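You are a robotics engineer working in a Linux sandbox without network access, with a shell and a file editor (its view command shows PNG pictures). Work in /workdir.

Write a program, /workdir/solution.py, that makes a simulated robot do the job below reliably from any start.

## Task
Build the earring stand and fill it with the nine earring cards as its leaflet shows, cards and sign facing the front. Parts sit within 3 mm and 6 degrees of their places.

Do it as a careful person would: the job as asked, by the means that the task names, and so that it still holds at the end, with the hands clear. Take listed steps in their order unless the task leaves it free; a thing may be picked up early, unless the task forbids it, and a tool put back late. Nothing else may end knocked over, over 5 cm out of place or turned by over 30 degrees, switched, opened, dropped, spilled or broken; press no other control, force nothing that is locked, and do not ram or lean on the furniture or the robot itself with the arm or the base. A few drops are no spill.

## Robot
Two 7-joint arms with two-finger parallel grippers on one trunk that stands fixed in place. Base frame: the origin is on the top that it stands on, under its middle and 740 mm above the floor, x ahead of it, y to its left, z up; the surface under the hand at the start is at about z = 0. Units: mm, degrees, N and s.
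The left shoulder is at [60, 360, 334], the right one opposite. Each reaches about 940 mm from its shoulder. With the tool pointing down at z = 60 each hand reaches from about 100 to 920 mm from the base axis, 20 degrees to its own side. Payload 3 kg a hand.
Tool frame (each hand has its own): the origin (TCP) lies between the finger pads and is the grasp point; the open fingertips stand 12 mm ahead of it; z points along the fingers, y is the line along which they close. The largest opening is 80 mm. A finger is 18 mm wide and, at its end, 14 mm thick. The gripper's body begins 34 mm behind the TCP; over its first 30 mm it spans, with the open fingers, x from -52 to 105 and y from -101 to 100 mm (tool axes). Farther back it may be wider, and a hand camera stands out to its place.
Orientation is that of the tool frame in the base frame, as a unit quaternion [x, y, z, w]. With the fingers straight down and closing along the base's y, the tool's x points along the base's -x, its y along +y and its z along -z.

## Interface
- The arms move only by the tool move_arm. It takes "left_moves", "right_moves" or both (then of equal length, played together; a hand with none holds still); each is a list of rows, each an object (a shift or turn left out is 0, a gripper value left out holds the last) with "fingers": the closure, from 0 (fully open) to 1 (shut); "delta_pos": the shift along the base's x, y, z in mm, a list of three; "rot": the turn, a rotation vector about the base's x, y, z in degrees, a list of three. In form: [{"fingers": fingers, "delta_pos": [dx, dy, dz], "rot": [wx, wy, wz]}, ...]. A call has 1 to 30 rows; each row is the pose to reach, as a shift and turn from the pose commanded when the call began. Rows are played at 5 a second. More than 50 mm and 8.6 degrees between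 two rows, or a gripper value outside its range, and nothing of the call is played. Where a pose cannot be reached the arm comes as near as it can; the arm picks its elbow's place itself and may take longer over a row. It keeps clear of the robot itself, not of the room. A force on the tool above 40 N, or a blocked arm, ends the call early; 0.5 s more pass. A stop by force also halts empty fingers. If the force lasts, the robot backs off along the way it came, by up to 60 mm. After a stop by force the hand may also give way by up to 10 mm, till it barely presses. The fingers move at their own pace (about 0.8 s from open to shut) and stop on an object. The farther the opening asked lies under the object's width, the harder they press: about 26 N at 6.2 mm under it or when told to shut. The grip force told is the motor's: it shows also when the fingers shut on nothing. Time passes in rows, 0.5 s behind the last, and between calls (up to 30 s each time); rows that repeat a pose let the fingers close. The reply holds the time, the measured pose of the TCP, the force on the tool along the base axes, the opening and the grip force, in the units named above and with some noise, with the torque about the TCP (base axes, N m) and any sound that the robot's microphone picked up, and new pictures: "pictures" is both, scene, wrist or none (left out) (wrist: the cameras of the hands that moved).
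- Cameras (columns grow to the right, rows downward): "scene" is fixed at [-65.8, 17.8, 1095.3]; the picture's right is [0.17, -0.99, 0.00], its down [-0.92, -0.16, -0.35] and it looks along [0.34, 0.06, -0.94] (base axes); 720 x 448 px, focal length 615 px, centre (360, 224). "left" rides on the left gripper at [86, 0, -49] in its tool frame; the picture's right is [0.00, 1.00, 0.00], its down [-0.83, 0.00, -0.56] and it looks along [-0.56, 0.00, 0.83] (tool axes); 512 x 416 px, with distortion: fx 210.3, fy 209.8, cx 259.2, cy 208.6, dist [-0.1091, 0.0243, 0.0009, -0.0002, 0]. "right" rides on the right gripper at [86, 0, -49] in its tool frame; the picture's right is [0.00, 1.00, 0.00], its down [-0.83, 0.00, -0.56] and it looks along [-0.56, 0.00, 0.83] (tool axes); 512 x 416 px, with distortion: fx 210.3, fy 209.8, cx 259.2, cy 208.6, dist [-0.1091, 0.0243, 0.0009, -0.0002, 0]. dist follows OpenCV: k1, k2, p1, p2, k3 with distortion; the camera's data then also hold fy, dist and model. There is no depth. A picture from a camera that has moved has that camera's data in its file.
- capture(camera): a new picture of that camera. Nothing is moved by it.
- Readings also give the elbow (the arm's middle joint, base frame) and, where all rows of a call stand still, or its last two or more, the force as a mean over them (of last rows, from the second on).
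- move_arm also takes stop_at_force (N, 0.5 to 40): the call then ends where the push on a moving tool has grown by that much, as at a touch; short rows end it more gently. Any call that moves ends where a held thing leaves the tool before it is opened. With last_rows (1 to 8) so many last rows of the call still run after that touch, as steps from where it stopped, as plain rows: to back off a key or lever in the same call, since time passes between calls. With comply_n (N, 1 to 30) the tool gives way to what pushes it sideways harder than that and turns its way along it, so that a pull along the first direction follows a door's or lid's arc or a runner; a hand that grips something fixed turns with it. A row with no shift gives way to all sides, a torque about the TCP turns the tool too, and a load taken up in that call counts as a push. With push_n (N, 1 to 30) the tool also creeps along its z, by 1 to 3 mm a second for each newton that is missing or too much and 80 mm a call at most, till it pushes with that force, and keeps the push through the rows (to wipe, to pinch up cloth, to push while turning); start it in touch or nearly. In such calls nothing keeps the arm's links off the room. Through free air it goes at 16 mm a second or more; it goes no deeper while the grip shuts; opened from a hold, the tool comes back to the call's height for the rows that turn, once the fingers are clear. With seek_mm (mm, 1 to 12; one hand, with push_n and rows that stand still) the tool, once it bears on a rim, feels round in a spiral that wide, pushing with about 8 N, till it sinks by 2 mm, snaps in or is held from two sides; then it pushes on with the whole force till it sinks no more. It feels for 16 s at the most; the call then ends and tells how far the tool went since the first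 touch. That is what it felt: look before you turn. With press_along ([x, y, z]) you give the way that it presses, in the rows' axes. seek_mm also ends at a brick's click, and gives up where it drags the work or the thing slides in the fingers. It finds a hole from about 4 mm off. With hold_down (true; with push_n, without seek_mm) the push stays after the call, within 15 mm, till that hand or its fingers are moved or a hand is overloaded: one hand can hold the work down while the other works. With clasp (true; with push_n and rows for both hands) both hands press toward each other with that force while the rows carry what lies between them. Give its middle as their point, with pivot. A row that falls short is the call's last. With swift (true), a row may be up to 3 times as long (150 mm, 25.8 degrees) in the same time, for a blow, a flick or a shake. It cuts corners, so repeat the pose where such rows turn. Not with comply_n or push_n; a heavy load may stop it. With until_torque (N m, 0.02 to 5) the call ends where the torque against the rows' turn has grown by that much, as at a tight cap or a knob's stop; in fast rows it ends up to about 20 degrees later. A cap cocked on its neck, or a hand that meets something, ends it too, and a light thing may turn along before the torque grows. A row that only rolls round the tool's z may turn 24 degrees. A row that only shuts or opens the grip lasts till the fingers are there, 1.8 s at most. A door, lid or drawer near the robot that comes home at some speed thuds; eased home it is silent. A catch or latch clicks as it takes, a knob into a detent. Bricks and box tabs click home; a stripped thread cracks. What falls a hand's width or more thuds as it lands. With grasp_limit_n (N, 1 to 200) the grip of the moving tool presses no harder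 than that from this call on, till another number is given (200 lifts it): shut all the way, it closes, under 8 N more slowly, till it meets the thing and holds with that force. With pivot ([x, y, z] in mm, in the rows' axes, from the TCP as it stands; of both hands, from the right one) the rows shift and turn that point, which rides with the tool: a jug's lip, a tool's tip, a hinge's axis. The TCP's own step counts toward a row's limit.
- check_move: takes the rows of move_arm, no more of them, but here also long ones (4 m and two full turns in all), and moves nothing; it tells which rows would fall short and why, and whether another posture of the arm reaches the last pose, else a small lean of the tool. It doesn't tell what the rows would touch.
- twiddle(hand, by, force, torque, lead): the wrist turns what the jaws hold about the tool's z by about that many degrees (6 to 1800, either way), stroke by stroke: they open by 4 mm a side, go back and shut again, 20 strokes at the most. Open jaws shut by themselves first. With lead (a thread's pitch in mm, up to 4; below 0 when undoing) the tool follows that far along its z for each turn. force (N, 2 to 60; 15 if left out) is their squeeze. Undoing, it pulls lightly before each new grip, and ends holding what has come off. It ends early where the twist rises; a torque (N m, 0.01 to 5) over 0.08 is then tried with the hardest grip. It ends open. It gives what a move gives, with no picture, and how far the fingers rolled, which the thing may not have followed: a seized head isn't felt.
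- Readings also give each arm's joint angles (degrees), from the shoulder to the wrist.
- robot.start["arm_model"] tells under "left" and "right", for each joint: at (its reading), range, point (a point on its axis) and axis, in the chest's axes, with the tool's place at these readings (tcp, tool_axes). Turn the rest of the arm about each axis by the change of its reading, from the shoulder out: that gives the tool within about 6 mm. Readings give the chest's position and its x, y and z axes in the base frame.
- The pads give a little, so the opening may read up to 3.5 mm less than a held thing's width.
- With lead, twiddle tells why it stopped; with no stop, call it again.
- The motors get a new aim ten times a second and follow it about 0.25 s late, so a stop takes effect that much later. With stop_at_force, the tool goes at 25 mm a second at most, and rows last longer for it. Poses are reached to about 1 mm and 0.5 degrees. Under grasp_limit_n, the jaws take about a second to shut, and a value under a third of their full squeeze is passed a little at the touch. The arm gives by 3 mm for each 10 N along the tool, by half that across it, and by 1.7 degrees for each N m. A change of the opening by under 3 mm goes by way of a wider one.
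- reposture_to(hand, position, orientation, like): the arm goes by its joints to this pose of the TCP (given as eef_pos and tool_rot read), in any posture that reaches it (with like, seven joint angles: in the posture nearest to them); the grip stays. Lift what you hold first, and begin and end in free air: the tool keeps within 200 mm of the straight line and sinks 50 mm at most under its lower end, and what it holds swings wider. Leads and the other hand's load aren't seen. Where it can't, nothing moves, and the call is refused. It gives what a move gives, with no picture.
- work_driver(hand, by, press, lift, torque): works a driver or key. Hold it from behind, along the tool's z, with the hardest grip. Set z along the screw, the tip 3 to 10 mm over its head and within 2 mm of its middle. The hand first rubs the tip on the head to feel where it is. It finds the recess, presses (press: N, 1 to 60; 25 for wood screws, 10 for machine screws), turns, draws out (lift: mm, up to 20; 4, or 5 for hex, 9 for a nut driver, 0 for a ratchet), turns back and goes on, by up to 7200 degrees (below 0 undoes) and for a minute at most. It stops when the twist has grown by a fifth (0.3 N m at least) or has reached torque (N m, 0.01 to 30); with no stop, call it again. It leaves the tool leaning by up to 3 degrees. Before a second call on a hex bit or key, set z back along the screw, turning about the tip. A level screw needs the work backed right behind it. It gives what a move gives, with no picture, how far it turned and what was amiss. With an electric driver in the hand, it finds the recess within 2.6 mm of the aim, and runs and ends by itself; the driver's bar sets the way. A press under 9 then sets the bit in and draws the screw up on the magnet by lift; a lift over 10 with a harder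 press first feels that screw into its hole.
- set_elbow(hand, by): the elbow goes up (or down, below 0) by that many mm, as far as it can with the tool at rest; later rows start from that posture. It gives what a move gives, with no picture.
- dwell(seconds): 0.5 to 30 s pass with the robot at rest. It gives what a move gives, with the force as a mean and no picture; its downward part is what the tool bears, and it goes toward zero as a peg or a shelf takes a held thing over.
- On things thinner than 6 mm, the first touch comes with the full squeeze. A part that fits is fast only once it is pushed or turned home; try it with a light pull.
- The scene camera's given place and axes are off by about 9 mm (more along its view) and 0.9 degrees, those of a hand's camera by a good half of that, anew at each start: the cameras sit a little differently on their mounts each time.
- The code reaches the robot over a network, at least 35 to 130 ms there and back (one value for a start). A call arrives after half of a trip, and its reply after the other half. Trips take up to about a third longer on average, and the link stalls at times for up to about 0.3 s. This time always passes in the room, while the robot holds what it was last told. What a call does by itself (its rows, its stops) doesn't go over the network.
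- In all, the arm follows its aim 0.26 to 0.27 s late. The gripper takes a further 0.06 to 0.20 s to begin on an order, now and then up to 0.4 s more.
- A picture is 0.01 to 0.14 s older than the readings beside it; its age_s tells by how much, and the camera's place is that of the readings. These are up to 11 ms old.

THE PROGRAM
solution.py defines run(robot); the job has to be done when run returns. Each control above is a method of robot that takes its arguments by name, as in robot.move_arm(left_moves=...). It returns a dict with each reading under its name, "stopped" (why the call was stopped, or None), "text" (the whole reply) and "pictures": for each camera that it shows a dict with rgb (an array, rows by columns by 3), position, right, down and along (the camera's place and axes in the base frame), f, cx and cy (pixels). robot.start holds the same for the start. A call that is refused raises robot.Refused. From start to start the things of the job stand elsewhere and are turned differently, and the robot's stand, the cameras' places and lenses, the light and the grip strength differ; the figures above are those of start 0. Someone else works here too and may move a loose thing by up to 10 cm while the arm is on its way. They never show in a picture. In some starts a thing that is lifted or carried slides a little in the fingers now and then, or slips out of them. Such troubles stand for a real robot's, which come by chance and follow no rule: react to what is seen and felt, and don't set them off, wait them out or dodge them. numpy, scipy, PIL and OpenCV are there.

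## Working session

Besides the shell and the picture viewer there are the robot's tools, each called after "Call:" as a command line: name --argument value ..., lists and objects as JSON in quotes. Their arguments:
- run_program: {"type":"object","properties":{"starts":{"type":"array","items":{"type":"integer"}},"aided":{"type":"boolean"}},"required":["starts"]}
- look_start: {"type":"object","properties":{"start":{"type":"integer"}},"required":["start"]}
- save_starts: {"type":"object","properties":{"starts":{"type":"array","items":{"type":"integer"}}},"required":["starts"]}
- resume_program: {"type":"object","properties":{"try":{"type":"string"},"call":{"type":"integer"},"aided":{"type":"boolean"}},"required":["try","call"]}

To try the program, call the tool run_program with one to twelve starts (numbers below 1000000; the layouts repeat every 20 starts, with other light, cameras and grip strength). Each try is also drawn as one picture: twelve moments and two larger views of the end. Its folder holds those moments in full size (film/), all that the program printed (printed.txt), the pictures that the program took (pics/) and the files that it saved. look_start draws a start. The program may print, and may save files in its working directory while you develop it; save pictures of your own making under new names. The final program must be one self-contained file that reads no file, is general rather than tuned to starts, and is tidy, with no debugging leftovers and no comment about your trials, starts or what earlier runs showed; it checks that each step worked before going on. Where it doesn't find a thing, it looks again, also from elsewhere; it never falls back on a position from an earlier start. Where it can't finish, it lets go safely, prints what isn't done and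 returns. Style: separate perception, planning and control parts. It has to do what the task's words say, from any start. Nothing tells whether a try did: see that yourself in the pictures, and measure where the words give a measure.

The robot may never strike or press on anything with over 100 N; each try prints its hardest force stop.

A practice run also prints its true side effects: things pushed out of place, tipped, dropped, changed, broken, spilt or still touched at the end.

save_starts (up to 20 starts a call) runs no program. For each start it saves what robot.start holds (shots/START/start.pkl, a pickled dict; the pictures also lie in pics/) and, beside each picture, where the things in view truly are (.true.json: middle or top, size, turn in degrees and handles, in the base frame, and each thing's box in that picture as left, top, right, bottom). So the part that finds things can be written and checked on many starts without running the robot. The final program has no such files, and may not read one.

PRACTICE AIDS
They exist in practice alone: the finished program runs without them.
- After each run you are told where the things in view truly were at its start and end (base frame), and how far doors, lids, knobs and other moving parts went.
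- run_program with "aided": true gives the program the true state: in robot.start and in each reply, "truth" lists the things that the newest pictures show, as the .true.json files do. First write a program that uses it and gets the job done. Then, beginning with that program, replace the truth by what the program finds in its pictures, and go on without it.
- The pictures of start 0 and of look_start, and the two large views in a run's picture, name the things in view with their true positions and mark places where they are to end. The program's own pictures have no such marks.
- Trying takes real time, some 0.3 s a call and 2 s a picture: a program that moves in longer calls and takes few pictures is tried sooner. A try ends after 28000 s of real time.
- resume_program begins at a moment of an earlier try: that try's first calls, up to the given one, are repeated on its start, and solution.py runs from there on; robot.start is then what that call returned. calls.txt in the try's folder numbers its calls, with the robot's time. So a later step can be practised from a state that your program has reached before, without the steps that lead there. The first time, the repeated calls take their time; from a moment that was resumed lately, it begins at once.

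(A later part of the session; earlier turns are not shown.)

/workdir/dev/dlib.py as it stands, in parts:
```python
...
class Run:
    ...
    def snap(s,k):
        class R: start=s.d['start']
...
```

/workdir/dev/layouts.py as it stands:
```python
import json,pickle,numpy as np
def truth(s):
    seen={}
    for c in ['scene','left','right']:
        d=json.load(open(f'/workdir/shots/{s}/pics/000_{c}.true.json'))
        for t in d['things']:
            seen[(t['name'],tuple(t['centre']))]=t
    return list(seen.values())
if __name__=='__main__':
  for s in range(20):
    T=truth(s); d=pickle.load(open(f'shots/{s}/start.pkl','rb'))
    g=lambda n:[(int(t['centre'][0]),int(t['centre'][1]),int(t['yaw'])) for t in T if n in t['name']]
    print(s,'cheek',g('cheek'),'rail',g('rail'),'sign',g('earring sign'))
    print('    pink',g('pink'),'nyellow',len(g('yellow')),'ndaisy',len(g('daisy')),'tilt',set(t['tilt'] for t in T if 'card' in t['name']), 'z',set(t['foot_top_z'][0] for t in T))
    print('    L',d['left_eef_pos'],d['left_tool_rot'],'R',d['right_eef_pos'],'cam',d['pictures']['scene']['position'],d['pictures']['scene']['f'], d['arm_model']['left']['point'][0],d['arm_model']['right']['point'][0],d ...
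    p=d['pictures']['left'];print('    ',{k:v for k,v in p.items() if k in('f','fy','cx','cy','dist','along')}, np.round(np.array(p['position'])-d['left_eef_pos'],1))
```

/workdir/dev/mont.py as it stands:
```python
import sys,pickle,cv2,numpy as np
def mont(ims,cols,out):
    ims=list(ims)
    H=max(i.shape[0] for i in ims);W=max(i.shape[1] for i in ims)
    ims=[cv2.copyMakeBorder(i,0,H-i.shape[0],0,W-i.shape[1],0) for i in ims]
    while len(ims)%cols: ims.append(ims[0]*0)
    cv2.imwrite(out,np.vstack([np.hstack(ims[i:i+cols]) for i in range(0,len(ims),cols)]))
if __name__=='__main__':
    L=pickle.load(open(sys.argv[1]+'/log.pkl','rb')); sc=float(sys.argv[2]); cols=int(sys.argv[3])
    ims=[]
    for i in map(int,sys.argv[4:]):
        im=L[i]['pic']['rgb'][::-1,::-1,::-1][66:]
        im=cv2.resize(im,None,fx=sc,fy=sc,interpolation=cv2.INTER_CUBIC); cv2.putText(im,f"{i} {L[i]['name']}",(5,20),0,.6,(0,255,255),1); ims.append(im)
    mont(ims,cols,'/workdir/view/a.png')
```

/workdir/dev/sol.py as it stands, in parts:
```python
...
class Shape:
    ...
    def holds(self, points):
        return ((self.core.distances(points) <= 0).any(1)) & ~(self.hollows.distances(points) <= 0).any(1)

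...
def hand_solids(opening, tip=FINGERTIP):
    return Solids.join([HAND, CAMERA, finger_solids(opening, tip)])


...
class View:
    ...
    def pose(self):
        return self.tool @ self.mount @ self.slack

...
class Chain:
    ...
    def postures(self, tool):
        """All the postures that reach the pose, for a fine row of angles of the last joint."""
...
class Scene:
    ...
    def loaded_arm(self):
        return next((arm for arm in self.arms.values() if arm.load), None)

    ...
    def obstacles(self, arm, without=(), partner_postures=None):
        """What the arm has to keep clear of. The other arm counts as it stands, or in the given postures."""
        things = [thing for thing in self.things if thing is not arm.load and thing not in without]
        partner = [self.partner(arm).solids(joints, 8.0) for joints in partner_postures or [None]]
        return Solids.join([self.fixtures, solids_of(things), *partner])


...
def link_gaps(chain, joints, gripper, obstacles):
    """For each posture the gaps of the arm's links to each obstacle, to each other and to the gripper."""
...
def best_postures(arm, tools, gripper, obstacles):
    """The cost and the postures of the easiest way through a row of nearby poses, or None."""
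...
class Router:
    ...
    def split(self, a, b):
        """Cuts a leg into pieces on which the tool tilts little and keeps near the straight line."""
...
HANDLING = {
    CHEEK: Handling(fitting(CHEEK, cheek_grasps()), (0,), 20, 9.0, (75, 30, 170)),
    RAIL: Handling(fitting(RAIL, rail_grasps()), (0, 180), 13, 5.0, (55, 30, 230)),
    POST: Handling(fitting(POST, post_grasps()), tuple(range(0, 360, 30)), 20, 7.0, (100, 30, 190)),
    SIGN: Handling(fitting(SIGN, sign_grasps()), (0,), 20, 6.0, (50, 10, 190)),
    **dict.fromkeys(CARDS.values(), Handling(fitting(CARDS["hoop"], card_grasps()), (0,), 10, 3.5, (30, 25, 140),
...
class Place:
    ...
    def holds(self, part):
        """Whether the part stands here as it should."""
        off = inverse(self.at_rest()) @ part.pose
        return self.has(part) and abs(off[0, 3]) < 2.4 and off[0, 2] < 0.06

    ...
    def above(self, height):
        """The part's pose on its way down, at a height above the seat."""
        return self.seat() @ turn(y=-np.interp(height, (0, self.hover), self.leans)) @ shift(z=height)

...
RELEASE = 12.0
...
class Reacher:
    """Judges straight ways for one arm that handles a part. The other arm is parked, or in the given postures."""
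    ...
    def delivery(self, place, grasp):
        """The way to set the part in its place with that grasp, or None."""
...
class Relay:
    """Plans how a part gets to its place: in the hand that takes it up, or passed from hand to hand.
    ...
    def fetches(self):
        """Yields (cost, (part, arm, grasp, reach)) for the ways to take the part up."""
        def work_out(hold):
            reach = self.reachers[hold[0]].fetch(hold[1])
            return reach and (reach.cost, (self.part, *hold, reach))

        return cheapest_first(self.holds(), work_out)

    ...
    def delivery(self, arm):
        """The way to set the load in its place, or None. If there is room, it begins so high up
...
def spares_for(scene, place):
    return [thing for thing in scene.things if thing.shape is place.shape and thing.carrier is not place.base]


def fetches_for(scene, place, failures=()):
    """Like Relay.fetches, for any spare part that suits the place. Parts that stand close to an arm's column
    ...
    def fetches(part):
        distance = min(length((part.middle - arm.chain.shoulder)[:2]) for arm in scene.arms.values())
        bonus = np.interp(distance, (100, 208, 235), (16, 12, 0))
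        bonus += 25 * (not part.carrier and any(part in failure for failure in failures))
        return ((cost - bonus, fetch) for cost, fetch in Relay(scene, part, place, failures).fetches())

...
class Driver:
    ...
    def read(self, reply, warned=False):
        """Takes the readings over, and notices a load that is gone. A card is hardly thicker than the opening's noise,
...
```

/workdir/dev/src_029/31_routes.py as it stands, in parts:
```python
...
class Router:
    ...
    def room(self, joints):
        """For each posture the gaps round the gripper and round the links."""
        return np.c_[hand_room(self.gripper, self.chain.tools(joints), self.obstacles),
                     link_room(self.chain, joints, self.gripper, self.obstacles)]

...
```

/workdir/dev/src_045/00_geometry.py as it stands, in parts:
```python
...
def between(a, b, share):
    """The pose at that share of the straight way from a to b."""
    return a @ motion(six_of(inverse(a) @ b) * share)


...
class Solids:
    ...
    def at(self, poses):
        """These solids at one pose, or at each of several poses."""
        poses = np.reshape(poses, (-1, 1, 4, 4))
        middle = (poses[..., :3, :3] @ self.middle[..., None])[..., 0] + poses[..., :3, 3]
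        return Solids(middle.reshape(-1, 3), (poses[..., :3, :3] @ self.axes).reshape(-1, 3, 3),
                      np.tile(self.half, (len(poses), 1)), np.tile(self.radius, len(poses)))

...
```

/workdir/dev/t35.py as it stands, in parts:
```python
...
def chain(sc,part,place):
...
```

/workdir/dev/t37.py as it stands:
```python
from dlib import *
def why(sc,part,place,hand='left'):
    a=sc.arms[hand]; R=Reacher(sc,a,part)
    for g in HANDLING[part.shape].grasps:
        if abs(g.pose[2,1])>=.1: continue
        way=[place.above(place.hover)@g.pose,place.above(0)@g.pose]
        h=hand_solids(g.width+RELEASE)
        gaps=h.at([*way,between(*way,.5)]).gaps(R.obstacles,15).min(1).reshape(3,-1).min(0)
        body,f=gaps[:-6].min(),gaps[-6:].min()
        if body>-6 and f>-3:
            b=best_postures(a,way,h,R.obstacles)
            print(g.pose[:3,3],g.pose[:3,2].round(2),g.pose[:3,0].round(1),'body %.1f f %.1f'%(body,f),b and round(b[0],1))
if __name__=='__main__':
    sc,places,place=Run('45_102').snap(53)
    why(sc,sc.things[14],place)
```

```bash
cd /workdir && dev/py dev/t37.py | head -70; sed -n '317,445p' runs/045_start102/dbg.txt | grep -v "FIT\|LOOK" | cut -c1-200 | head -70
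```

```text
[  0. -13.  62.] [ 0.  0. -1.] [0. 1. 0.] body 3.2 f 14.7 None
[  0. -13.  62.] [ 0.  0. -1.] [ 0. -1.  0.] body 3.2 f 14.7 None
[ 0.  0. 62.] [ 0.  0. -1.] [0. 1. 0.] body 3.2 f 15.0 None
[ 0.  0. 62.] [ 0.  0. -1.] [ 0. -1.  0.] body 3.2 f 15.0 None
[ 0. 13. 62.] [ 0.  0. -1.] [0. 1. 0.] body 3.2 f 14.6 None
[ 0. 13. 62.] [ 0.  0. -1.] [ 0. -1.  0.] body 3.2 f 14.6 None
[  0. -13.  67.] [ 0.   -0.45 -0.89] [ 0.   0.9 -0.5] body -2.6 f 11.0 None
[  0. -13.  67.] [ 0.   -0.36 -0.93] [ 0.   0.9 -0.4] body 0.8 f 11.2 None
[  0. -13.  67.] [ 0.   -0.28 -0.96] [ 0.   1.  -0.3] body 2.9 f 11.9 None
[  0. -13.  67.] [ 0.   -0.14 -0.99] [ 0.   1.  -0.1] body 3.2 f 13.2 None
[  0. -13.  67.] [ 0.  0. -1.] [0. 1. 0.] body 3.3 f 14.8 None
[  0. -13.  67.] [ 0.    0.14 -0.99] [0.  1.  0.1] body 3.3 f 14.8 None
[  0. -13.  67.] [ 0.    0.28 -0.96] [0.  1.  0.3] body 1.7 f 14.3 None
[  0. -13.  67.] [ 0.    0.36 -0.93] [0.  0.9 0.4] body -0.5 f 13.8 None
[  0. -13.  67.] [ 0.    0.45 -0.89] [0.  0.9 0.5] body -2.2 f 13.0 None
[  0. -13.  67.] [ 0.    0.45 -0.89] [ 0.  -0.9 -0.5] body -2.2 f 13.0 None
[  0. -13.  67.] [ 0.    0.36 -0.93] [ 0.  -0.9 -0.4] body -0.5 f 13.8 None
[  0. -13.  67.] [ 0.    0.28 -0.96] [ 0.  -1.  -0.3] body 1.7 f 14.3 None
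[  0. -13.  67.] [ 0.    0.14 -0.99] [ 0.  -1.  -0.1] body 3.3 f 14.8 None
[  0. -13.  67.] [ 0.  0. -1.] [ 0. -1.  0.] body 3.3 f 14.8 None
[  0. -13.  67.] [ 0.   -0.14 -0.99] [ 0.  -1.   0.1] body 3.2 f 13.2 None
[  0. -13.  67.] [ 0.   -0.28 -0.96] [ 0.  -1.   0.3] body 2.9 f 11.9 None
[  0. -13.  67.] [ 0.   -0.36 -0.93] [ 0.  -0.9  0.4] body 0.8 f 11.2 None
[  0. -13.  67.] [ 0.   -0.45 -0.89] [ 0.  -0.9  0.5] body -2.6 f 11.0 None
[ 0.  0. 67.] [ 0.   -0.57 -0.82] [ 0.   0.8 -0.6] body -5.1 f 15.0 5.4
[ 0.  0. 67.] [ 0.   -0.45 -0.89] [ 0.   0.9 -0.5] body -0.5 f 15.0 None
[ 0.  0. 67.] [ 0.   -0.36 -0.93] [ 0.   0.9 -0.4] body 1.8 f 15.0 None
[ 0.  0. 67.] [ 0.   -0.28 -0.96] [ 0.   1.  -0.3] body 3.2 f 15.0 None
[ 0.  0. 67.] [ 0.   -0.14 -0.99] [ 0.   1.  -0.1] body 3.2 f 15.0 None
[ 0.  0. 67.] [ 0.  0. -1.] [0. 1. 0.] body 3.3 f 15.0 None
[ 0.  0. 67.] [ 0.    0.14 -0.99] [0.  1.  0.1] body 3.3 f 15.0 None
[ 0.  0. 67.] [ 0.    0.28 -0.96] [0.  1.  0.3] body 3.2 f 15.0 None
[ 0.  0. 67.] [ 0.    0.36 -0.93] [0.  0.9 0.4] body 1.2 f 15.0 None
[ 0.  0. 67.] [ 0.    0.45 -0.89] [0.  0.9 0.5] body -0.6 f 15.0 None
[ 0.  0. 67.] [ 0.    0.57 -0.82] [0.  0.8 0.6] body -5.2 f 15.0 None
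[ 0.  0. 67.] [ 0.    0.57 -0.82] [ 0.  -0.8 -0.6] body -5.2 f 15.0 None
[ 0.  0. 67.] [ 0.    0.45 -0.89] [ 0.  -0.9 -0.5] body -0.6 f 15.0 None
[ 0.  0. 67.] [ 0.    0.36 -0.93] [ 0.  -0.9 -0.4] body 1.2 f 15.0 None
[ 0.  0. 67.] [ 0.    0.28 -0.96] [ 0.  -1.  -0.3] body 3.2 f 15.0 None
[ 0.  0. 67.] [ 0.    0.14 -0.99] [ 0.  -1.  -0.1] body 3.3 f 15.0 None
[ 0.  0. 67.] [ 0.  0. -1.] [ 0. -1.  0.] body 3.3 f 15.0 None
[ 0.  0. 67.] [ 0.   -0.14 -0.99] [ 0.  -1.   0.1] body 3.2 f 15.0 None
[ 0.  0. 67.] [ 0.   -0.28 -0.96] [ 0.  -1.   0.3] body 3.2 f 15.0 None
[ 0.  0. 67.] [ 0.   -0.36 -0.93] [ 0.  -0.9  0.4] body 1.8 f 15.0 None
[ 0.  0. 67.] [ 0.   -0.45 -0.89] [ 0.  -0.9  0.5] body -0.5 f 15.0 None
[ 0.  0. 67.] [ 0.   -0.57 -0.82] [ 0.  -0.8  0.6] body -5.1 f 15.0 5.5
[ 0. 13. 67.] [ 0.   -0.45 -0.89] [ 0.   0.9 -0.5] body -2.6 f 12.9 None
[ 0. 13. 67.] [ 0.   -0.36 -0.93] [ 0.   0.9 -0.4] body -0.5 f 13.7 None
[ 0. 13. 67.] [ 0.   -0.28 -0.96] [ 0.   1.  -0.3] body 1.7 f 14.1 None
[ 0. 13. 67.] [ 0.   -0.14 -0.99] [ 0.   1.  -0.1] body 3.2 f 14.6 None
[ 0. 13. 67.] [ 0.  0. -1.] [0. 1. 0.] body 3.3 f 14.6 None
[ 0. 13. 67.] [ 0.    0.14 -0.99] [0.  1.  0.1] body 3.3 f 13.0 None
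[ 0. 13. 67.] [ 0.    0.28 -0.96] [0.  1.  0.3] body 3.0 f 11.7 None
[ 0. 13. 67.] [ 0.    0.36 -0.93] [0.  0.9 0.4] body 0.9 f 11.1 None
[ 0. 13. 67.] [ 0.    0.45 -0.89] [0.  0.9 0.5] body -2.5 f 10.8 None
[ 0. 13. 67.] [ 0.    0.45 -0.89] [ 0.  -0.9 -0.5] body -2.5 f 10.8 None
[ 0. 13. 67.] [ 0.    0.36 -0.93] [ 0.  -0.9 -0.4] body 0.9 f 11.1 None
[ 0. 13. 67.] [ 0.    0.28 -0.96] [ 0.  -1.  -0.3] body 3.0 f 11.7 None
[ 0. 13. 67.] [ 0.    0.14 -0.99] [ 0.  -1.  -0.1] body 3.3 f 13.0 None
[ 0. 13. 67.] [ 0.  0. -1.] [ 0. -1.  0.] body 3.3 f 14.6 None
[ 0. 13. 67.] [ 0.   -0.14 -0.99] [ 0.  -1.   0.1] body 3.2 f 14.6 None
[ 0. 13. 67.] [ 0.   -0.28 -0.96] [ 0.  -1.   0.3] body 1.7 f 14.1 None
[ 0. 13. 67.] [ 0.   -0.36 -0.93] [ 0.  -0.9  0.4] body -0.5 f 13.7 None
[ 0. 13. 67.] [ 0.   -0.45 -0.89] [ 0.  -0.9  0.5] body -2.6 f 12.9 None
[-10.   0.  33.] [1. 0. 0.] [0. 0. 1.] body 15.0 f -2.4 None
== right card on the bottom rail call 697 t 1133 snap 41
 FETCH drop card [183.53 691.65 5. ] left grasp [0. 24. 65.] [0. -0.87 -0.5 ] w1.5 r0 cost 2.6 [-79. 33. -2. 120. 20. 86. 9.] call 697 t 1133 snap 42
 fit115 card block [84] [0.6 -0.37 -0. 0. -0. -0.09] agree 0.91 doubt 0.76
 glide 706 l togo [-0.22 1.03 0.3 ] off [0.22 -1.03 -0.3 ] [0.06 0.12 0.21] F [-0.3, -0.1, 0.7] w 21.7
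 glide 707 l togo [-0.91 0.66 -1.4 ] off [0.91 -0.66 1.4 ] [0.06 0.12 0.21] F [-0.2, -0.7, 0.5] w 21.7
 grip 1.4 F [0.0, -0.2, 0.5] [-0.01, 0.02, -0.02]
 HANDOVER from left grasp [0. -13. 67.] [0. 0.36 -0.93] w1.5 r0 at [330. 17.99 314.42] cost 1.1 1.6 call 709 t 1162 snap 43
NOTE unlike 720 [34. 23. 38. 14. 37. 73. 51.] [21. 9. 32. 38. 58. 68. 41.]
 fit116 drop card [85, 86] [-2.12 -0.1 3.42 0.15 -2.29 -0.03] agree 0.89 doubt 0.82
 flips drop card [85, 86] [0. 0. -0.45 -0.42] 
 fit117 drop card [86, 87, 88] [0. -0.06 0.33 0.14 -0.29 -0.2 ] agree 0.82 doubt 0.71
 flips drop card [86, 87, 88] [0. 0. -0.46 -0.42] 
 glide 751 r togo [1.1 0.18 -0.56] off [-1.1 -0.18 0.56] [-0.35 0. 0.07] F [0.1, -0.2, 0.0] w 21.5
 glide 752 r togo [-1.17 0.26 0.2 ] off [1.17 -0.26 -0.2 ] [-0.35 0. 0.07] F [0.6, 0.4, -0.1] w 21.5
 grip 1.7 F [-1.8, 0.2, 0.2] [0.0, -0.02, 0.02]
 DELIVER right 3 cost 2.9 [51. 42. 25. 96. -35. 26. 5.] call 755 t 1230 snap 44
 glide 765 r togo [0.08 -0.68 -0.02] off [-0.08 0.68 0.02] [0.15 -0.19 0.01] F [-0.2, -0.9, 0.0] w 1.7
 fit118 base [89, 90] [-0.33 -0.05 0. -0. 0. -0.02] agree 0.89 doubt 0.51
 fit119 rail [89, 90] [-0.15 0. -0.07 0.07 0.32 0.12] agree 0.84 doubt 0.58
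 fit120 drop card [89, 90] [0.18 -0.04 -0.18 -0.25 -0.05 -0.02] agree 0.87 doubt 0.51
 flips drop card [89, 90] [0.28 -0.2 0. 0. ] 
 glide 775 r togo [0.32 -0.36 0.84] off [-0.32 0.36 -0.84] [0.08 -0. 0.3 ] F [0.3, 0.3, -0.9] w 1.7
 glide 776 r togo [0.34 -0.66 -0.1 ] off [-0.34 0.66 0.1 ] [0. -0.08 0.28] F [0.2, -0.5, 0.9] w 1.7
 glide 777 r togo [-0.06 -0.36 0.1 ] off [0.06 0.36 -0.1 ] [0.16 0.08 0.32] F [-0.8, 0.4, 0.3] w 1.7
 glide 778 r togo [0.1 0.59 -0.78] off [-0.1 -0.59 0.78] [0.1 0.12 0.18] F [-0.7, 0.6, -0.5] w 1.7
TEXT 779 move_arm right hand out of reach, approached as far as the arm can: row 6 (row 6: the arm would meet the robot's body; short by 4.0 mm and 0.0 degrees)
 glide 779 r TOUCH togo [0.92 -0.41 -3.83] off [-0.45 0.82 0.03] [0. -0. 0.] F [0.9, 0.2, 0.5] w 1.7
 glide 780 r togo [-0.75 -0.42 -0.43] off [0.75 0.42 0.43] [-0.14 0.01 -0.09] F [-0.9, -0.6, 1.3] w 1.7
NOTE no seat felt [-0.89 0.13 1.33]
 LOWER False h 0.2
 fit121 base [91, 92] [-0.55 -0.09 0. -0. -0. -0.13] agree 0.87 doubt 0.52
 fit122 rail [91, 92] [-0.39 -0.17 -0.03 -0.01 0.36 -0.02] agree 0.85 doubt 0.58
 fit123 drop card [91, 92] [0.03 -0.01 -0.16 -0.28 -0.07 -0.01] agree 0.83 doubt 0.51
 flips drop card [91, 92] [0.29 -0.2 0. 0. ] 
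 glide 786 r togo [-0.62 -0.21 -0.19] off [0.62 0.21 0.19] [-0.3 0.13 -0.39] F [0.0, -0.2, -0.9] w 1.7
 glide 787 r TOUCH togo [1.29 -1.21 -3.54] off [-0.85 1.21 -0.1 ] [-0. -0. -0.] F [-0.4, -0.1, 1.2] w 1.7
 meanF r [-0.27 -0.11 2.69]
 FEEL [-0. -0. 0.]
 LOWER False h 13.0
 fit124 base [93, 94] [0.22 0.21 0. -0. -0. 0.01] agree 0.87 doubt 0.51
 fit125 rail [93, 94] [-0.08 0.01 0.02 0.03 0.14 0.04] agree 0.82 doubt 0.60
 fit126 drop card [93, 94] [0.04 -0.06 0.06 -0.04 0.07 -0.14] agree 0.90 doubt 0.50
 flips drop card [93, 94] [0.3 -0.2 0. 0. ] 
NOTE examine right call 795 t 1286 snap 45
 fit127 drop card [95, 96] [0.15 -0.01 -0.47 -0.02 -0.23 -0.14] agree 0.90 doubt 0.69
 flips drop card [95, 96] [0.57 -0.27 0. 0. ] 
 DELIVER right 3 cost 2.6 [50. 43. 27. 96. -38. 27. 7.] call 817 t 1312 snap 46
 glide 832 r togo [-0.71 -1.32 -0.02] off [0.71 1.32 0.02] [-0.08 -0.03 -0.24] F [-0.1, -0.7, -0.1] w 1.7
 fit128 base [97, 98] [0.02 -0.02 0. 0. -0. -0.02] agree 0.83 doubt 0.52
 fit129 rail [97, 98] [0.05 0. -0.01 -0.02 -0.15 -0.04] agree 0.82 doubt 0.59
 fit130 drop card [97, 98] [-0.18 -0.02 0.26 -0.01 -0.17 0.07] agree 0.88 doubt 0.50
 flips drop card [97, 98] [0.29 -0.21 0. 0. ] 
 glide 842 r togo [0.46 -0.66 -0.54] off [-0.46 0.66 0.54] [-0.11 -0.2 0.04] F [0.5, -0.2, -0.7] w 1.7
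 glide 843 r togo [0.28 -0.37 -0.78] off [-0.28 0.37 0.78] [-0.27 -0.2 0.03] F [1.8, 0.4, 1.3] w 1.7
 glide 844 r togo [-0.33 -0.87 -0.28] off [0.33 0.87 0.28] [-0.19 -0.12 0.06] F [0.2, -0.4, 0.2] w 1.7
 glide 845 r togo [0.25 -0.25 -0.08] off [-0.25 0.25 0.08] [0.1 0.07 -0.04] F [1.4, 0.5, 0.5] w 1.7
TEXT 846 move_arm right hand out of reach, approached as far as the arm can: row 5 (row 5: the arm would meet the robot's body; short by 4.0 mm and 0.0 degrees)
 glide 846 r TOUCH togo [0.67 0.75 -5.42] off [0. -0.17 -0.02] [-0. 0. 0.] F [0.3, -0.3, -0.3] w 1.7
 FEEL None
TEXT 851 move_arm right hand out of reach, approached as far as the arm can: row 5 (row 5: the arm would meet the robot's body; short by 4.0 mm and 0.0 degrees)
 glide 851 r TOUCH togo [-0.63 0.95 -3.12] off [1.27 -0.39 0.21] [-0. 0. 0.] F [0.0, 0.1, -0.5] w 1.7
 glide 852 r togo [-1.17 0.39 -1.51] off [1.17 -0.39 1.51] [-0. 0. 0.] F [0.0, 1.2, 2.0] w 1.7
 LOWER True h 0.5
 fit131 drop card [99, 100] [0.34 -0.22 -0.17 0.55 -1.45 -0.02] agree 0.87 doubt 0.69
 flips drop card [99, 100] [0.24 -0.16 0. 0. ] 
 holds [0.75 -0.22 -0.14 0.55 -5.95 0.01]
== left card on the bottom rail call 859 t 1370 snap 47
 FETCH drop card [227.81 702.08 5. ] left grasp [0. 13. 67.] [0. -0.71 -0.71] w1.5 r0 cost 0.6 [-78. 25. 4. 129. 20. 68. -165.] call 859 t 1370 snap 48
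 fit132 card block [101] [-1.41 3.02 -0. 0. -0. -0.02] agree 0.81 doubt 1.01
 glide 872 l togo [-0.08 -0.29 -0.1 ] off [0.08 0.29 0.1 ] [0.03 0.13 -0.12] F [-0.3, -0.5, 0.0] w 21.0
```

```bash
cd /workdir && cat > dev/t37.py <<'E'
from dlib import *
def why(sc,part,place,hand='left'):
    a=sc.arms[hand]; R=Reacher(sc,a,part)
    for g in HANDLING[part.shape].grasps:
        if abs(g.pose[2,1])>=.1: continue
        way=[place.above(place.hover)@g.pose,place.above(0)@g.pose]
        h=hand_solids(g.width+RELEASE)
        G=h.at([*way,between(*way,.5)]).gaps(R.obstacles,15)
        gaps=G.min(1).reshape(3,-1).min(0)
        body,f=gaps[:-6].min(),gaps[-6:].min()
        if body>-1 and f>-3:
            b=best_postures(a,way,h,R.obstacles)
            k=np.unravel_index(G.argmin(),G.shape)
            P=a.chain.postures(way[1]); room=link_gaps(a.chain,P,h,R.obstacles) if len(P) else None
            j=room.min(1).argmax() if len(P) else 0
            print(g.pose[:3,3],g.pose[:3,2].round(2),g.pose[:3,0].round(1),'body %.1f f %.1f'%(body,f),R.obstacles.centre[k[1]].round() if hasattr(R.obstacles,'centre') else k,b and round(b[0],1),len(P), len(P) and (room[j].min().round(1),int(room[j].argmin())))
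if __name__=='__main__':
    sc,places,place=Run('45_102').snap(53)
    print(vars(sc.fixtures).keys())
    why(sc,sc.things[14],place,'right')
E
dev/py dev/t37.py | cut -c1-200; cat dev/src/00_geometry.py | sed -n 95,190p
```

```text
dict_keys(['middle', 'axes', 'half', 'radius'])
[  0. -13.  62.] [ 0.  0. -1.] [0. 1. 0.] body 3.2 f 14.7 (np.int64(13), np.int64(100)) None 17 (np.float64(-10.3), 53)
[  0. -13.  62.] [ 0.  0. -1.] [ 0. -1.  0.] body 3.2 f 14.7 (np.int64(13), np.int64(100)) None 18 (np.float64(-10.3), 53)
[ 0.  0. 62.] [ 0.  0. -1.] [0. 1. 0.] body 3.2 f 15.0 (np.int64(13), np.int64(100)) None 0 0
[ 0.  0. 62.] [ 0.  0. -1.] [ 0. -1.  0.] body 3.2 f 15.0 (np.int64(13), np.int64(100)) None 0 0
[ 0. 13. 62.] [ 0.  0. -1.] [0. 1. 0.] body 3.2 f 14.6 (np.int64(13), np.int64(100)) None 0 0
[ 0. 13. 62.] [ 0.  0. -1.] [ 0. -1.  0.] body 3.2 f 14.6 (np.int64(13), np.int64(100)) None 0 0
[  0. -13.  67.] [ 0.   -0.36 -0.93] [ 0.   0.9 -0.4] body 0.8 f 11.2 (np.int64(12), np.int64(88)) None 0 0
[  0. -13.  67.] [ 0.   -0.28 -0.96] [ 0.   1.  -0.3] body 2.9 f 11.9 (np.int64(13), np.int64(101)) None 0 0
[  0. -13.  67.] [ 0.   -0.14 -0.99] [ 0.   1.  -0.1] body 3.2 f 13.2 (np.int64(13), np.int64(100)) None 0 0
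[  0. -13.  67.] [ 0.  0. -1.] [0. 1. 0.] body 3.3 f 14.8 (np.int64(13), np.int64(100)) None 17 (np.float64(-11.9), 53)
[  0. -13.  67.] [ 0.    0.14 -0.99] [0.  1.  0.1] body 3.3 f 14.8 (np.int64(13), np.int64(94)) None 20 (np.float64(2.6), 54)
[  0. -13.  67.] [ 0.    0.28 -0.96] [0.  1.  0.3] body 1.7 f 14.3 (np.int64(13), np.int64(95)) 4.1 22 (np.float64(20.4), 54)
[  0. -13.  67.] [ 0.    0.36 -0.93] [0.  0.9 0.4] body -0.5 f 13.8 (np.int64(13), np.int64(95)) 2.3 25 (np.float64(25.3), 35)
[  0. -13.  67.] [ 0.    0.36 -0.93] [ 0.  -0.9 -0.4] body -0.5 f 13.8 (np.int64(13), np.int64(95)) 1.8 35 (np.float64(25.3), 35)
[  0. -13.  67.] [ 0.    0.28 -0.96] [ 0.  -1.  -0.3] body 1.7 f 14.3 (np.int64(13), np.int64(95)) 4.1 30 (np.float64(20.4), 54)
[  0. -13.  67.] [ 0.    0.14 -0.99] [ 0.  -1.  -0.1] body 3.3 f 14.8 (np.int64(13), np.int64(94)) None 25 (np.float64(2.6), 54)
[  0. -13.  67.] [ 0.  0. -1.] [ 0. -1.  0.] body 3.3 f 14.8 (np.int64(13), np.int64(100)) None 18 (np.float64(-11.9), 53)
[  0. -13.  67.] [ 0.   -0.14 -0.99] [ 0.  -1.   0.1] body 3.2 f 13.2 (np.int64(13), np.int64(100)) None 0 0
[  0. -13.  67.] [ 0.   -0.28 -0.96] [ 0.  -1.   0.3] body 2.9 f 11.9 (np.int64(13), np.int64(101)) None 0 0
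[  0. -13.  67.] [ 0.   -0.36 -0.93] [ 0.  -0.9  0.4] body 0.8 f 11.2 (np.int64(12), np.int64(88)) None 0 0
[ 0.  0. 67.] [ 0.   -0.45 -0.89] [ 0.   0.9 -0.5] body -0.5 f 15.0 (np.int64(13), np.int64(99)) None 0 0
[ 0.  0. 67.] [ 0.   -0.36 -0.93] [ 0.   0.9 -0.4] body 1.8 f 15.0 (np.int64(13), np.int64(99)) None 0 0
[ 0.  0. 67.] [ 0.   -0.28 -0.96] [ 0.   1.  -0.3] body 3.2 f 15.0 (np.int64(13), np.int64(100)) None 0 0
[ 0.  0. 67.] [ 0.   -0.14 -0.99] [ 0.   1.  -0.1] body 3.2 f 15.0 (np.int64(13), np.int64(100)) None 0 0
[ 0.  0. 67.] [ 0.  0. -1.] [0. 1. 0.] body 3.3 f 15.0 (np.int64(13), np.int64(100)) None 0 0
[ 0.  0. 67.] [ 0.    0.14 -0.99] [0.  1.  0.1] body 3.3 f 15.0 (np.int64(13), np.int64(100)) None 19 (np.float64(0.9), 54)
[ 0.  0. 67.] [ 0.    0.28 -0.96] [0.  1.  0.3] body 3.2 f 15.0 (np.int64(13), np.int64(94)) None 20 (np.float64(15.0), 54)
[ 0.  0. 67.] [ 0.    0.36 -0.93] [0.  0.9 0.4] body 1.2 f 15.0 (np.int64(13), np.int64(95)) 3.1 23 (np.float64(26.3), 35)
[ 0.  0. 67.] [ 0.    0.45 -0.89] [0.  0.9 0.5] body -0.6 f 15.0 (np.int64(13), np.int64(95)) 2.6 24 (np.float64(17.0), 35)
[ 0.  0. 67.] [ 0.    0.45 -0.89] [ 0.  -0.9 -0.5] body -0.6 f 15.0 (np.int64(13), np.int64(95)) 3.3 36 (np.float64(17.0), 35)
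[ 0.  0. 67.] [ 0.    0.36 -0.93] [ 0.  -0.9 -0.4] body 1.2 f 15.0 (np.int64(13), np.int64(95)) None 32 (np.float64(26.3), 35)
[ 0.  0. 67.] [ 0.    0.28 -0.96] [ 0.  -1.  -0.3] body 3.2 f 15.0 (np.int64(13), np.int64(94)) None 27 (np.float64(15.0), 54)
[ 0.  0. 67.] [ 0.    0.14 -0.99] [ 0.  -1.  -0.1] body 3.3 f 15.0 (np.int64(13), np.int64(100)) None 22 (np.float64(0.9), 54)
[ 0.  0. 67.] [ 0.  0. -1.] [ 0. -1.  0.] body 3.3 f 15.0 (np.int64(13), np.int64(100)) None 0 0
[ 0.  0. 67.] [ 0.   -0.14 -0.99] [ 0.  -1.   0.1] body 3.2 f 15.0 (np.int64(13), np.int64(100)) None 0 0
[ 0.  0. 67.] [ 0.   -0.28 -0.96] [ 0.  -1.   0.3] body 3.2 f 15.0 (np.int64(13), np.int64(100)) None 0 0
[ 0.  0. 67.] [ 0.   -0.36 -0.93] [ 0.  -0.9  0.4] body 1.8 f 15.0 (np.int64(13), np.int64(99)) None 0 0
[ 0.  0. 67.] [ 0.   -0.45 -0.89] [ 0.  -0.9  0.5] body -0.5 f 15.0 (np.int64(13), np.int64(99)) None 0 0
[ 0. 13. 67.] [ 0.   -0.36 -0.93] [ 0.   0.9 -0.4] body -0.5 f 13.7 (np.int64(13), np.int64(99)) None 0 0
[ 0. 13. 67.] [ 0.   -0.28 -0.96] [ 0.   1.  -0.3] body 1.7 f 14.1 (np.int64(13), np.int64(99)) None 0 0
[ 0. 13. 67.] [ 0.   -0.14 -0.99] [ 0.   1.  -0.1] body 3.2 f 14.6 (np.int64(13), np.int64(100)) None 0 0
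[ 0. 13. 67.] [ 0.  0. -1.] [0. 1. 0.] body 3.3 f 14.6 (np.int64(13), np.int64(100)) None 0 0
[ 0. 13. 67.] [ 0.    0.14 -0.99] [0.  1.  0.1] body 3.3 f 13.0 (np.int64(13), np.int64(100)) None 17 (np.float64(-9.1), 50)
[ 0. 13. 67.] [ 0.    0.28 -0.96] [0.  1.  0.3] body 3.0 f 11.7 (np.int64(13), np.int64(101)) None 20 (np.float64(11.4), 54)
[ 0. 13. 67.] [ 0.    0.36 -0.93] [0.  0.9 0.4] body 0.9 f 11.1 (np.int64(12), np.int64(88)) 4.2 22 (np.float64(26.3), 54)
[ 0. 13. 67.] [ 0.    0.36 -0.93] [ 0.  -0.9 -0.4] body 0.9 f 11.1 (np.int64(12), np.int64(88)) 5.8 30 (np.float64(26.3), 54)
[ 0. 13. 67.] [ 0.    0.28 -0.96] [ 0.  -1.  -0.3] body 3.0 f 11.7 (np.int64(13), np.int64(101)) None 27 (np.float64(11.4), 54)
[ 0. 13. 67.] [ 0.    0.14 -0.99] [ 0.  -1.  -0.1] body 3.3 f 13.0 (np.int64(13), np.int64(100)) None 18 (np.float64(-9.1), 50)
[ 0. 13. 67.] [ 0.  0. -1.] [ 0. -1.  0.] body 3.3 f 14.6 (np.int64(13), np.int64(100)) None 0 0
[ 0. 13. 67.] [ 0.   -0.14 -0.99] [ 0.  -1.   0.1] body 3.2 f 14.6 (np.int64(13), np.int64(100)) None 0 0
[ 0. 13. 67.] [ 0.   -0.28 -0.96] [ 0.  -1.   0.3] body 1.7 f 14.1 (np.int64(13), np.int64(99)) None 0 0
[ 0. 13. 67.] [ 0.   -0.36 -0.93] [ 0.  -0.9  0.4] body -0.5 f 13.7 (np.int64(13), np.int64(99)) None 0 0
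def heading(pose):
    return np.degrees(np.arctan2(pose[1, 0], pose[0, 0]))


def dot(a, b):
    return np.einsum("...i,...i->...", a, b)


def length(vectors):
    return np.sqrt(dot(vectors, vectors))


def unit(vectors):
    return vectors / np.maximum(length(vectors), 1e-9)[..., None]


@dataclass
class Solids:
    """Turned boxes: middles, axes (as columns), half sizes and a radius added all round. A ball has no size."""
    middle: np.ndarray
    axes: np.ndarray
    half: np.ndarray
    radius: np.ndarray

    @staticmethod
    def boxes(spans):
        """From rows of (x from, x to, y from, y to, z from, z to)."""
        spans = np.array(spans, float).reshape(-1, 3, 2)
        return Solids(spans.mean(2), np.tile(np.eye(3), (len(spans), 1, 1)), np.abs(np.diff(spans)[..., 0]) / 2,
                      np.zeros(len(spans)))

    @staticmethod
    def balls(rows):
        """From rows of (x, y, z, radius)."""
        rows = np.reshape(rows, (-1, 4))
        return Solids.boxes(np.repeat(rows[:, :3], 2, axis=1)).grown(rows[:, 3])

    @staticmethod
    def join(groups):
        groups = [vars(group).values() for group in (Solids.boxes([]), *groups)]
        return Solids(*map(np.concatenate, zip(*groups)))

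    def at(self, poses):
        """These solids at one pose, or at each of several poses."""
        poses = np.reshape(poses, (-1, 1, 4, 4))
        middle = (poses[..., :3, :3] @ self.middle[..., None])[..., 0] + poses[..., :3, 3]
        return Solids(middle.reshape(-1, 3), (poses[..., :3, :3] @ self.axes).reshape(-1, 3, 3),
                      np.tile(self.half, (len(poses), 1)), np.tile(self.radius, len(poses)))

    def grown(self, margin):
        return replace(self, radius=self.radius + margin)

    def distances(self, points):
        """From each point (rows) to each solid (columns)."""
        local = np.tensordot(points, self.axes, (1, 1)) - np.einsum("bi,bij->bj", self.middle, self.axes)
        return length(np.maximum(np.abs(local) - self.half, 0)) - self.radius

    def gaps(self, others, enough):
        """From each solid (rows) to each of the others (columns): below 0 the overlap, and `enough` at the most."""
        gaps = others.distances(self.middle) - (length(self.half) + self.radius)[:, None]
        i, j = np.nonzero(gaps < enough)
        a, b = self.half[i], others.half[j]
        rot = self.axes[i].transpose(0, 2, 1) @ others.axes[j]
        t = np.einsum("ni,nij->nj", others.middle[j] - self.middle[i], self.axes[i])
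        size = np.abs(rot)
        gap = np.maximum(np.abs(t) - a - dot(size, b[:, None]),
                         np.abs(np.einsum("ni,nij->nj", t, rot)) - b - np.einsum("ni,nij->nj", a, size)).max(1)
        for (m, m1, m2), (n, n1, n2) in itertools.product(((0, 1, 2), (1, 2, 0), (2, 0, 1)), repeat=2):
            sine = np.hypot(rot[:, m1, n], rot[:, m2, n])
            across = (np.abs(t[:, m2] * rot[:, m1, n] - t[:, m1] * rot[:, m2, n])
                      - a[:, m1] * size[:, m2, n] - a[:, m2] * size[:, m1, n]
                      - b[:, n1] * size[:, m, n2] - b[:, n2] * size[:, m, n1])
            gap = np.where(sine > 0.05, np.maximum(gap, across / np.maximum(sine, 0.05)), gap)
        gap = np.maximum(gap, length(np.maximum(np.abs(t) - a, 0)) - length(b))
        gaps[i, j] = np.maximum(gaps[i, j], gap - self.radius[i] - others.radius[j])
        return np.minimum(gaps, enough)

    def hide(self, eye, points):
        """Which of the points lie behind a solid, seen from the eye."""
        return self.free_shares(eye, points) < 1

    def free_shares(self, eye, points):
        """How much of the line from the eye to each point lies before the first solid."""
        shares = np.ones(len(points))
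        rays = points - eye
        offset = self.middle - eye
        reach = length(self.half) + self.radius
        along = unit(rays) @ offset.T
        i, j = np.nonzero((dot(offset, offset) - along ** 2 < reach ** 2) & (along > -reach))
        origin = np.einsum("bi,bij->bj", -offset, self.axes)[j]
        ray = np.einsum("ni,nij->nj", rays[i], self.axes[j])
        ray[np.abs(ray) < 1e-9] = 1e-9
        middle, spread = -origin / ray, (self.half + self.radius[:, None])[j] / np.abs(ray)
        enter, leave = (middle - spread).max(1, initial=0), (middle + spread).min(1, initial=1)
        np.minimum.at(shares, i[enter < leave], enter[enter < leave])
        return shares
```

```bash
cd /workdir && cat > dev/t38.py <<'E'
# how many ways there are to deliver and to fetch at each place of each run
from dlib import *
import re
def count(sc,part,place):
    R=Relay(sc,part,place); H=list(R.holds()); D=[(c,h) for c,h in H if R.reachers[h[0]].delivery(place,h[1])]
    F=list(itertools.islice(R.fetches(),12))
    return len(D),D and round(D[0][0],1),len(F),F and round(F[0][0],1)
for n in sys.argv[1:]:
    r=Run(n); L=open(r.dir+'/dbg.txt').read().split('\n'); out=[]
    for l in L:
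        if l.startswith('== ') and 'inspect' not in l:
            sc,_,pl=r.snap(int(l.split()[-1]))
            if pl.part or sc.loaded_arm(): continue
            o=next(fetches_for(sc,pl),None); part=o[1][0] if o else spares_for(sc,pl)[0]
            c=count(sc,part,pl)
            if c[0]<10 or c[2]<8: print(n,int(n.split('_')[1])%20,pl.name,*c,flush=True)
E
(dev/py dev/t38.py 42_88 42_89 42_90 42_91 42_92 42_93 42_94 42_95 42_96 42_98 45_117 > /tmp/a.txt 2>&1 &) ; time dev/py dev/t38.py 45_100 45_101 45_102 45_103 45_104 45_105 45_106 45_107 45_119 45_112 45_115; sleep 20; cat /tmp/a.txt
```

```text
45_100 0 middle card on the top rail 160 0.1 5 4.6
45_100 0 left card on the middle rail 98 1.7 2 7.0
45_102 2 left cheek 60 0.3 6 13.2
45_102 2 right cheek 54 0.5 5 10.6
45_102 2 middle card on the bottom rail 0 [] 0 []
45_104 4 left cheek 138 0.3 5 3.2
45_104 4 left card on the middle rail 108 1.7 5 4.3
45_105 5 left cheek 134 0.3 5 3.3
45_106 6 right cheek 63 0.8 5 4.2
45_106 6 sign 323 0.3 1 10.6
45_119 19 right card on the middle rail 101 1.7 4 4.1
45_112 12 left cheek 61 0.3 5 13.3
45_112 12 right cheek 52 0.5 5 11.0
45_112 12 middle card on the middle rail 6 4.7 12 9.7
45_112 12 middle card on the bottom rail 2 8.2 12 31.6
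45_115 15 left cheek 43 0.6 4 3.9
42_88 8 right cheek 56 0.9 7 3.2
42_89 9 left cheek 142 0.3 7 3.4
42_90 10 right cheek 134 0.4 7 3.1
42_91 11 right cheek 69 0.9 4 4.6
42_91 11 middle card on the top rail 206 0.0 4 8.2
42_91 11 middle card on the middle rail 61 1.9 2 5.2
42_92 12 left cheek 62 0.3 5 13.3
42_92 12 right cheek 52 0.5 5 11.0
42_92 12 middle card on the middle rail 6 4.7 12 7.1
42_92 12 middle card on the bottom rail 2 6.3 12 29.7
42_93 13 right cheek 74 0.8 7 3.7
42_93 13 left cheek 138 0.4 6 2.5
42_94 14 left cheek 42 0.4 4 6.7
42_95 15 left cheek 43 0.5 4 3.5
42_96 16 middle card on the top rail 162 0.3 1 10.1
42_98 18 right cheek 59 0.8 5 3.4
42_98 18 middle card on the bottom rail 68 2.3 7 20.4
45_117 17 right cheek 103 0.4 7 3.2
45_117 17 left card on the top rail 212 0.0 2 5.9
45_117 17 left card on the bottom rail 97 2.1 7 9.2
real	5m32.280s
user	5m24.994s
sys	0m5.636s
```

```bash
cd /workdir && cat dev/x_debug.py; grep -c "meet the robot's body" runs/04[0-5]_*/dbg.txt runs/037_*/dbg.txt | grep -v ":0"
```

```text
import os,re,pickle,time,traceback
np.set_printoptions(suppress=True,precision=2,linewidth=200)
DBG=dict(views=[],fits=[],marks=[],truth=[]); _out=open('dbg.txt','w')
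def P(*a): print(re.sub(r'\[ ','[',re.sub(' +',' ',' '.join(map(str,a)))),file=_out,flush=True)
def _shape(s):
    for k,v in {**globals(),**CARDS}.items():
        if v is s: return k
    return tuple(np.c_[s.low,s.high].ravel())
def _things(T): return [(t.name,_shape(t.shape),t.pose.copy()) for t in T]
def snap(tag):
    sc=DBG.get('scene')
    if not sc: return
    ix=lambda t: sc.things.index(t) if t in sc.things else None
    DBG.setdefault('snaps',[]).append(dict(tag=tag,things=_things(sc.things),carriers=[ix(t.carrier) for t in sc.things],fixtures=vars(sc.fixtures),place=DBG.get('place'),
        parts=[ix(p.part) for p in itertools.chain(*getattr(DBG.get('builder'),'steps',[]))],
        arms={h:dict(mount=a.mount.copy(),tool=a.tool,aim=a.aim,joints=a.joints,opening=a.opening,load=ix(a.load),grip=a.grip,grasp=a.grasp and vars(a.grasp)) for h,a in sc.arms.items()}))
    return len(DBG['snaps'])-1
class _Robot:
    def __init__(s,r): s.r=r; s.start=r.start; s.Refused=r.Refused; s.n=0; s.t=0; s.last=r.start
    def __getattr__(s,k):
        def f(**kw):
            s.n+=1; rec=dict(n=s.n,k=k,kw=kw,before={h:s.last[h+'_joint angles'] for h in HANDS},snap=len(DBG.get('snaps',[]))-1); DBG.setdefault('calls',[]).append(rec)
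            try: rep=getattr(s.r,k)(**kw)
            except s.r.Refused as e: P('REFUSED',s.n,k,str(e)[:200],kw.get('hand'),s.last.get(kw.get('hand','')+'_joint angles'),np.round(kw.get('like',0),1).tolist()); raise
            s.t=rep.get('t',s.t); s.last={**s.last,**rep}
            rec.update(after={h:s.last[h+'_joint angles'] for h in HANDS},t=s.t,stopped=rep.get('stopped'),short=re.findall('arm would meet [^;]*',rep['text']))
            if k=='reposture_to' and not rep['stopped'] and DBG.get('scene') and np.abs(np.diff(DBG['scene'].arms[kw['hand']].chain.balls(np.array([kw['like'],rec['after'][kw['hand']]])),axis=0)).max()>25: P('NOTE unlike',s.n,np.round(kw['like']),np.round(rec['after'][kw['hand']]))
            if rep.get('stopped') and 'as much as was asked' not in rep['stopped']: P('STOPPED',s.n,k,rep['stopped'][:200])
            odd=[l for l in rep['text'].splitlines() if not l.startswith(('left_','right_','chest','t:','stopped','left joints allow','stops so far','right joints allow','head pan')) and k!='capture']
            if odd: P('TEXT',s.n,k,' | '.join(odd)[:200])
            if k=='capture' and 'truth' in rep: DBG['truth'].append((len(DBG['views']),rep['truth']))
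            return rep
        return f
_look=Driver.look
def look(s,arm):
    v=_look(s,arm); v.index=len(DBG['views']); v.hand=arm.hand
    DBG['views'].append(dict(hand=arm.hand,call=s.robot.n,pic={k:x for k,x in v.picture.items() if k!='rgb'},tool=v.tool,cover=vars(v.cover))); DBG['scene']=s.scene
    return v
Driver.look=look
_locate=locate
def locate(freedom,views,things,anchors=(),*m,**k):
    T=list(dict.fromkeys([*freedom.things,*things,*anchors]))
    rec=dict(before=_things(T),n=len(freedom.things),frame=freedom.frame,spread=freedom.spread,loose=freedom.loose,views=[v.index for v in views],anchors=[T.index(a) for a in anchors],mounts=[v.mount.copy() for v in views],slack0=[v.slack for v in views])
    a=_locate(freedom,views,things,anchors,*m,**k)
    rec.update(six=freedom.six,slack=[v.slack for v in views],agreed=a); DBG['fits'].append(rec)
    P(f'   fit{len(DBG["fits"])-1}',freedom.things[0].name,rec['views'],freedom.six,'agree %.2f doubt %.2f'%(a,freedom.doubt()))
    return a
def wrap(owner,name,show):
    f=getattr(owner,name) if owner else globals()[name]
    def g(*a,**k):
        r=f(*a,**k); show(r,*a,**k); return r
    setattr(owner,name,g) if owner else globals().__setitem__(name,g)
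def debugged(main):
    def run(robot):
        r=_Robot(robot)
        try: main(r)
        except Exception as e: P('CRASH',traceback.format_exc()); print('CRASH',repr(e))
        finally:
            snap('end'); sc=DBG.pop('scene',None); DBG.pop('builder',None)
            if sc: DBG.update(things=_things(sc.things),mounts={h:a.mount for h,a in sc.arms.items()},start={k:v for k,v in robot.start.items() if k!='pictures'})
            P('END cpu %.0f s, %d views, %d calls, t %.0f'%(time.process_time(),len(DBG['views']),r.n,r.t))
            pickle.dump(DBG,open('dbg.pkl','wb'))
    return run
runs/042_start92/dbg.txt:3
runs/045_start102/dbg.txt:3
runs/037_start72/dbg.txt:1
```

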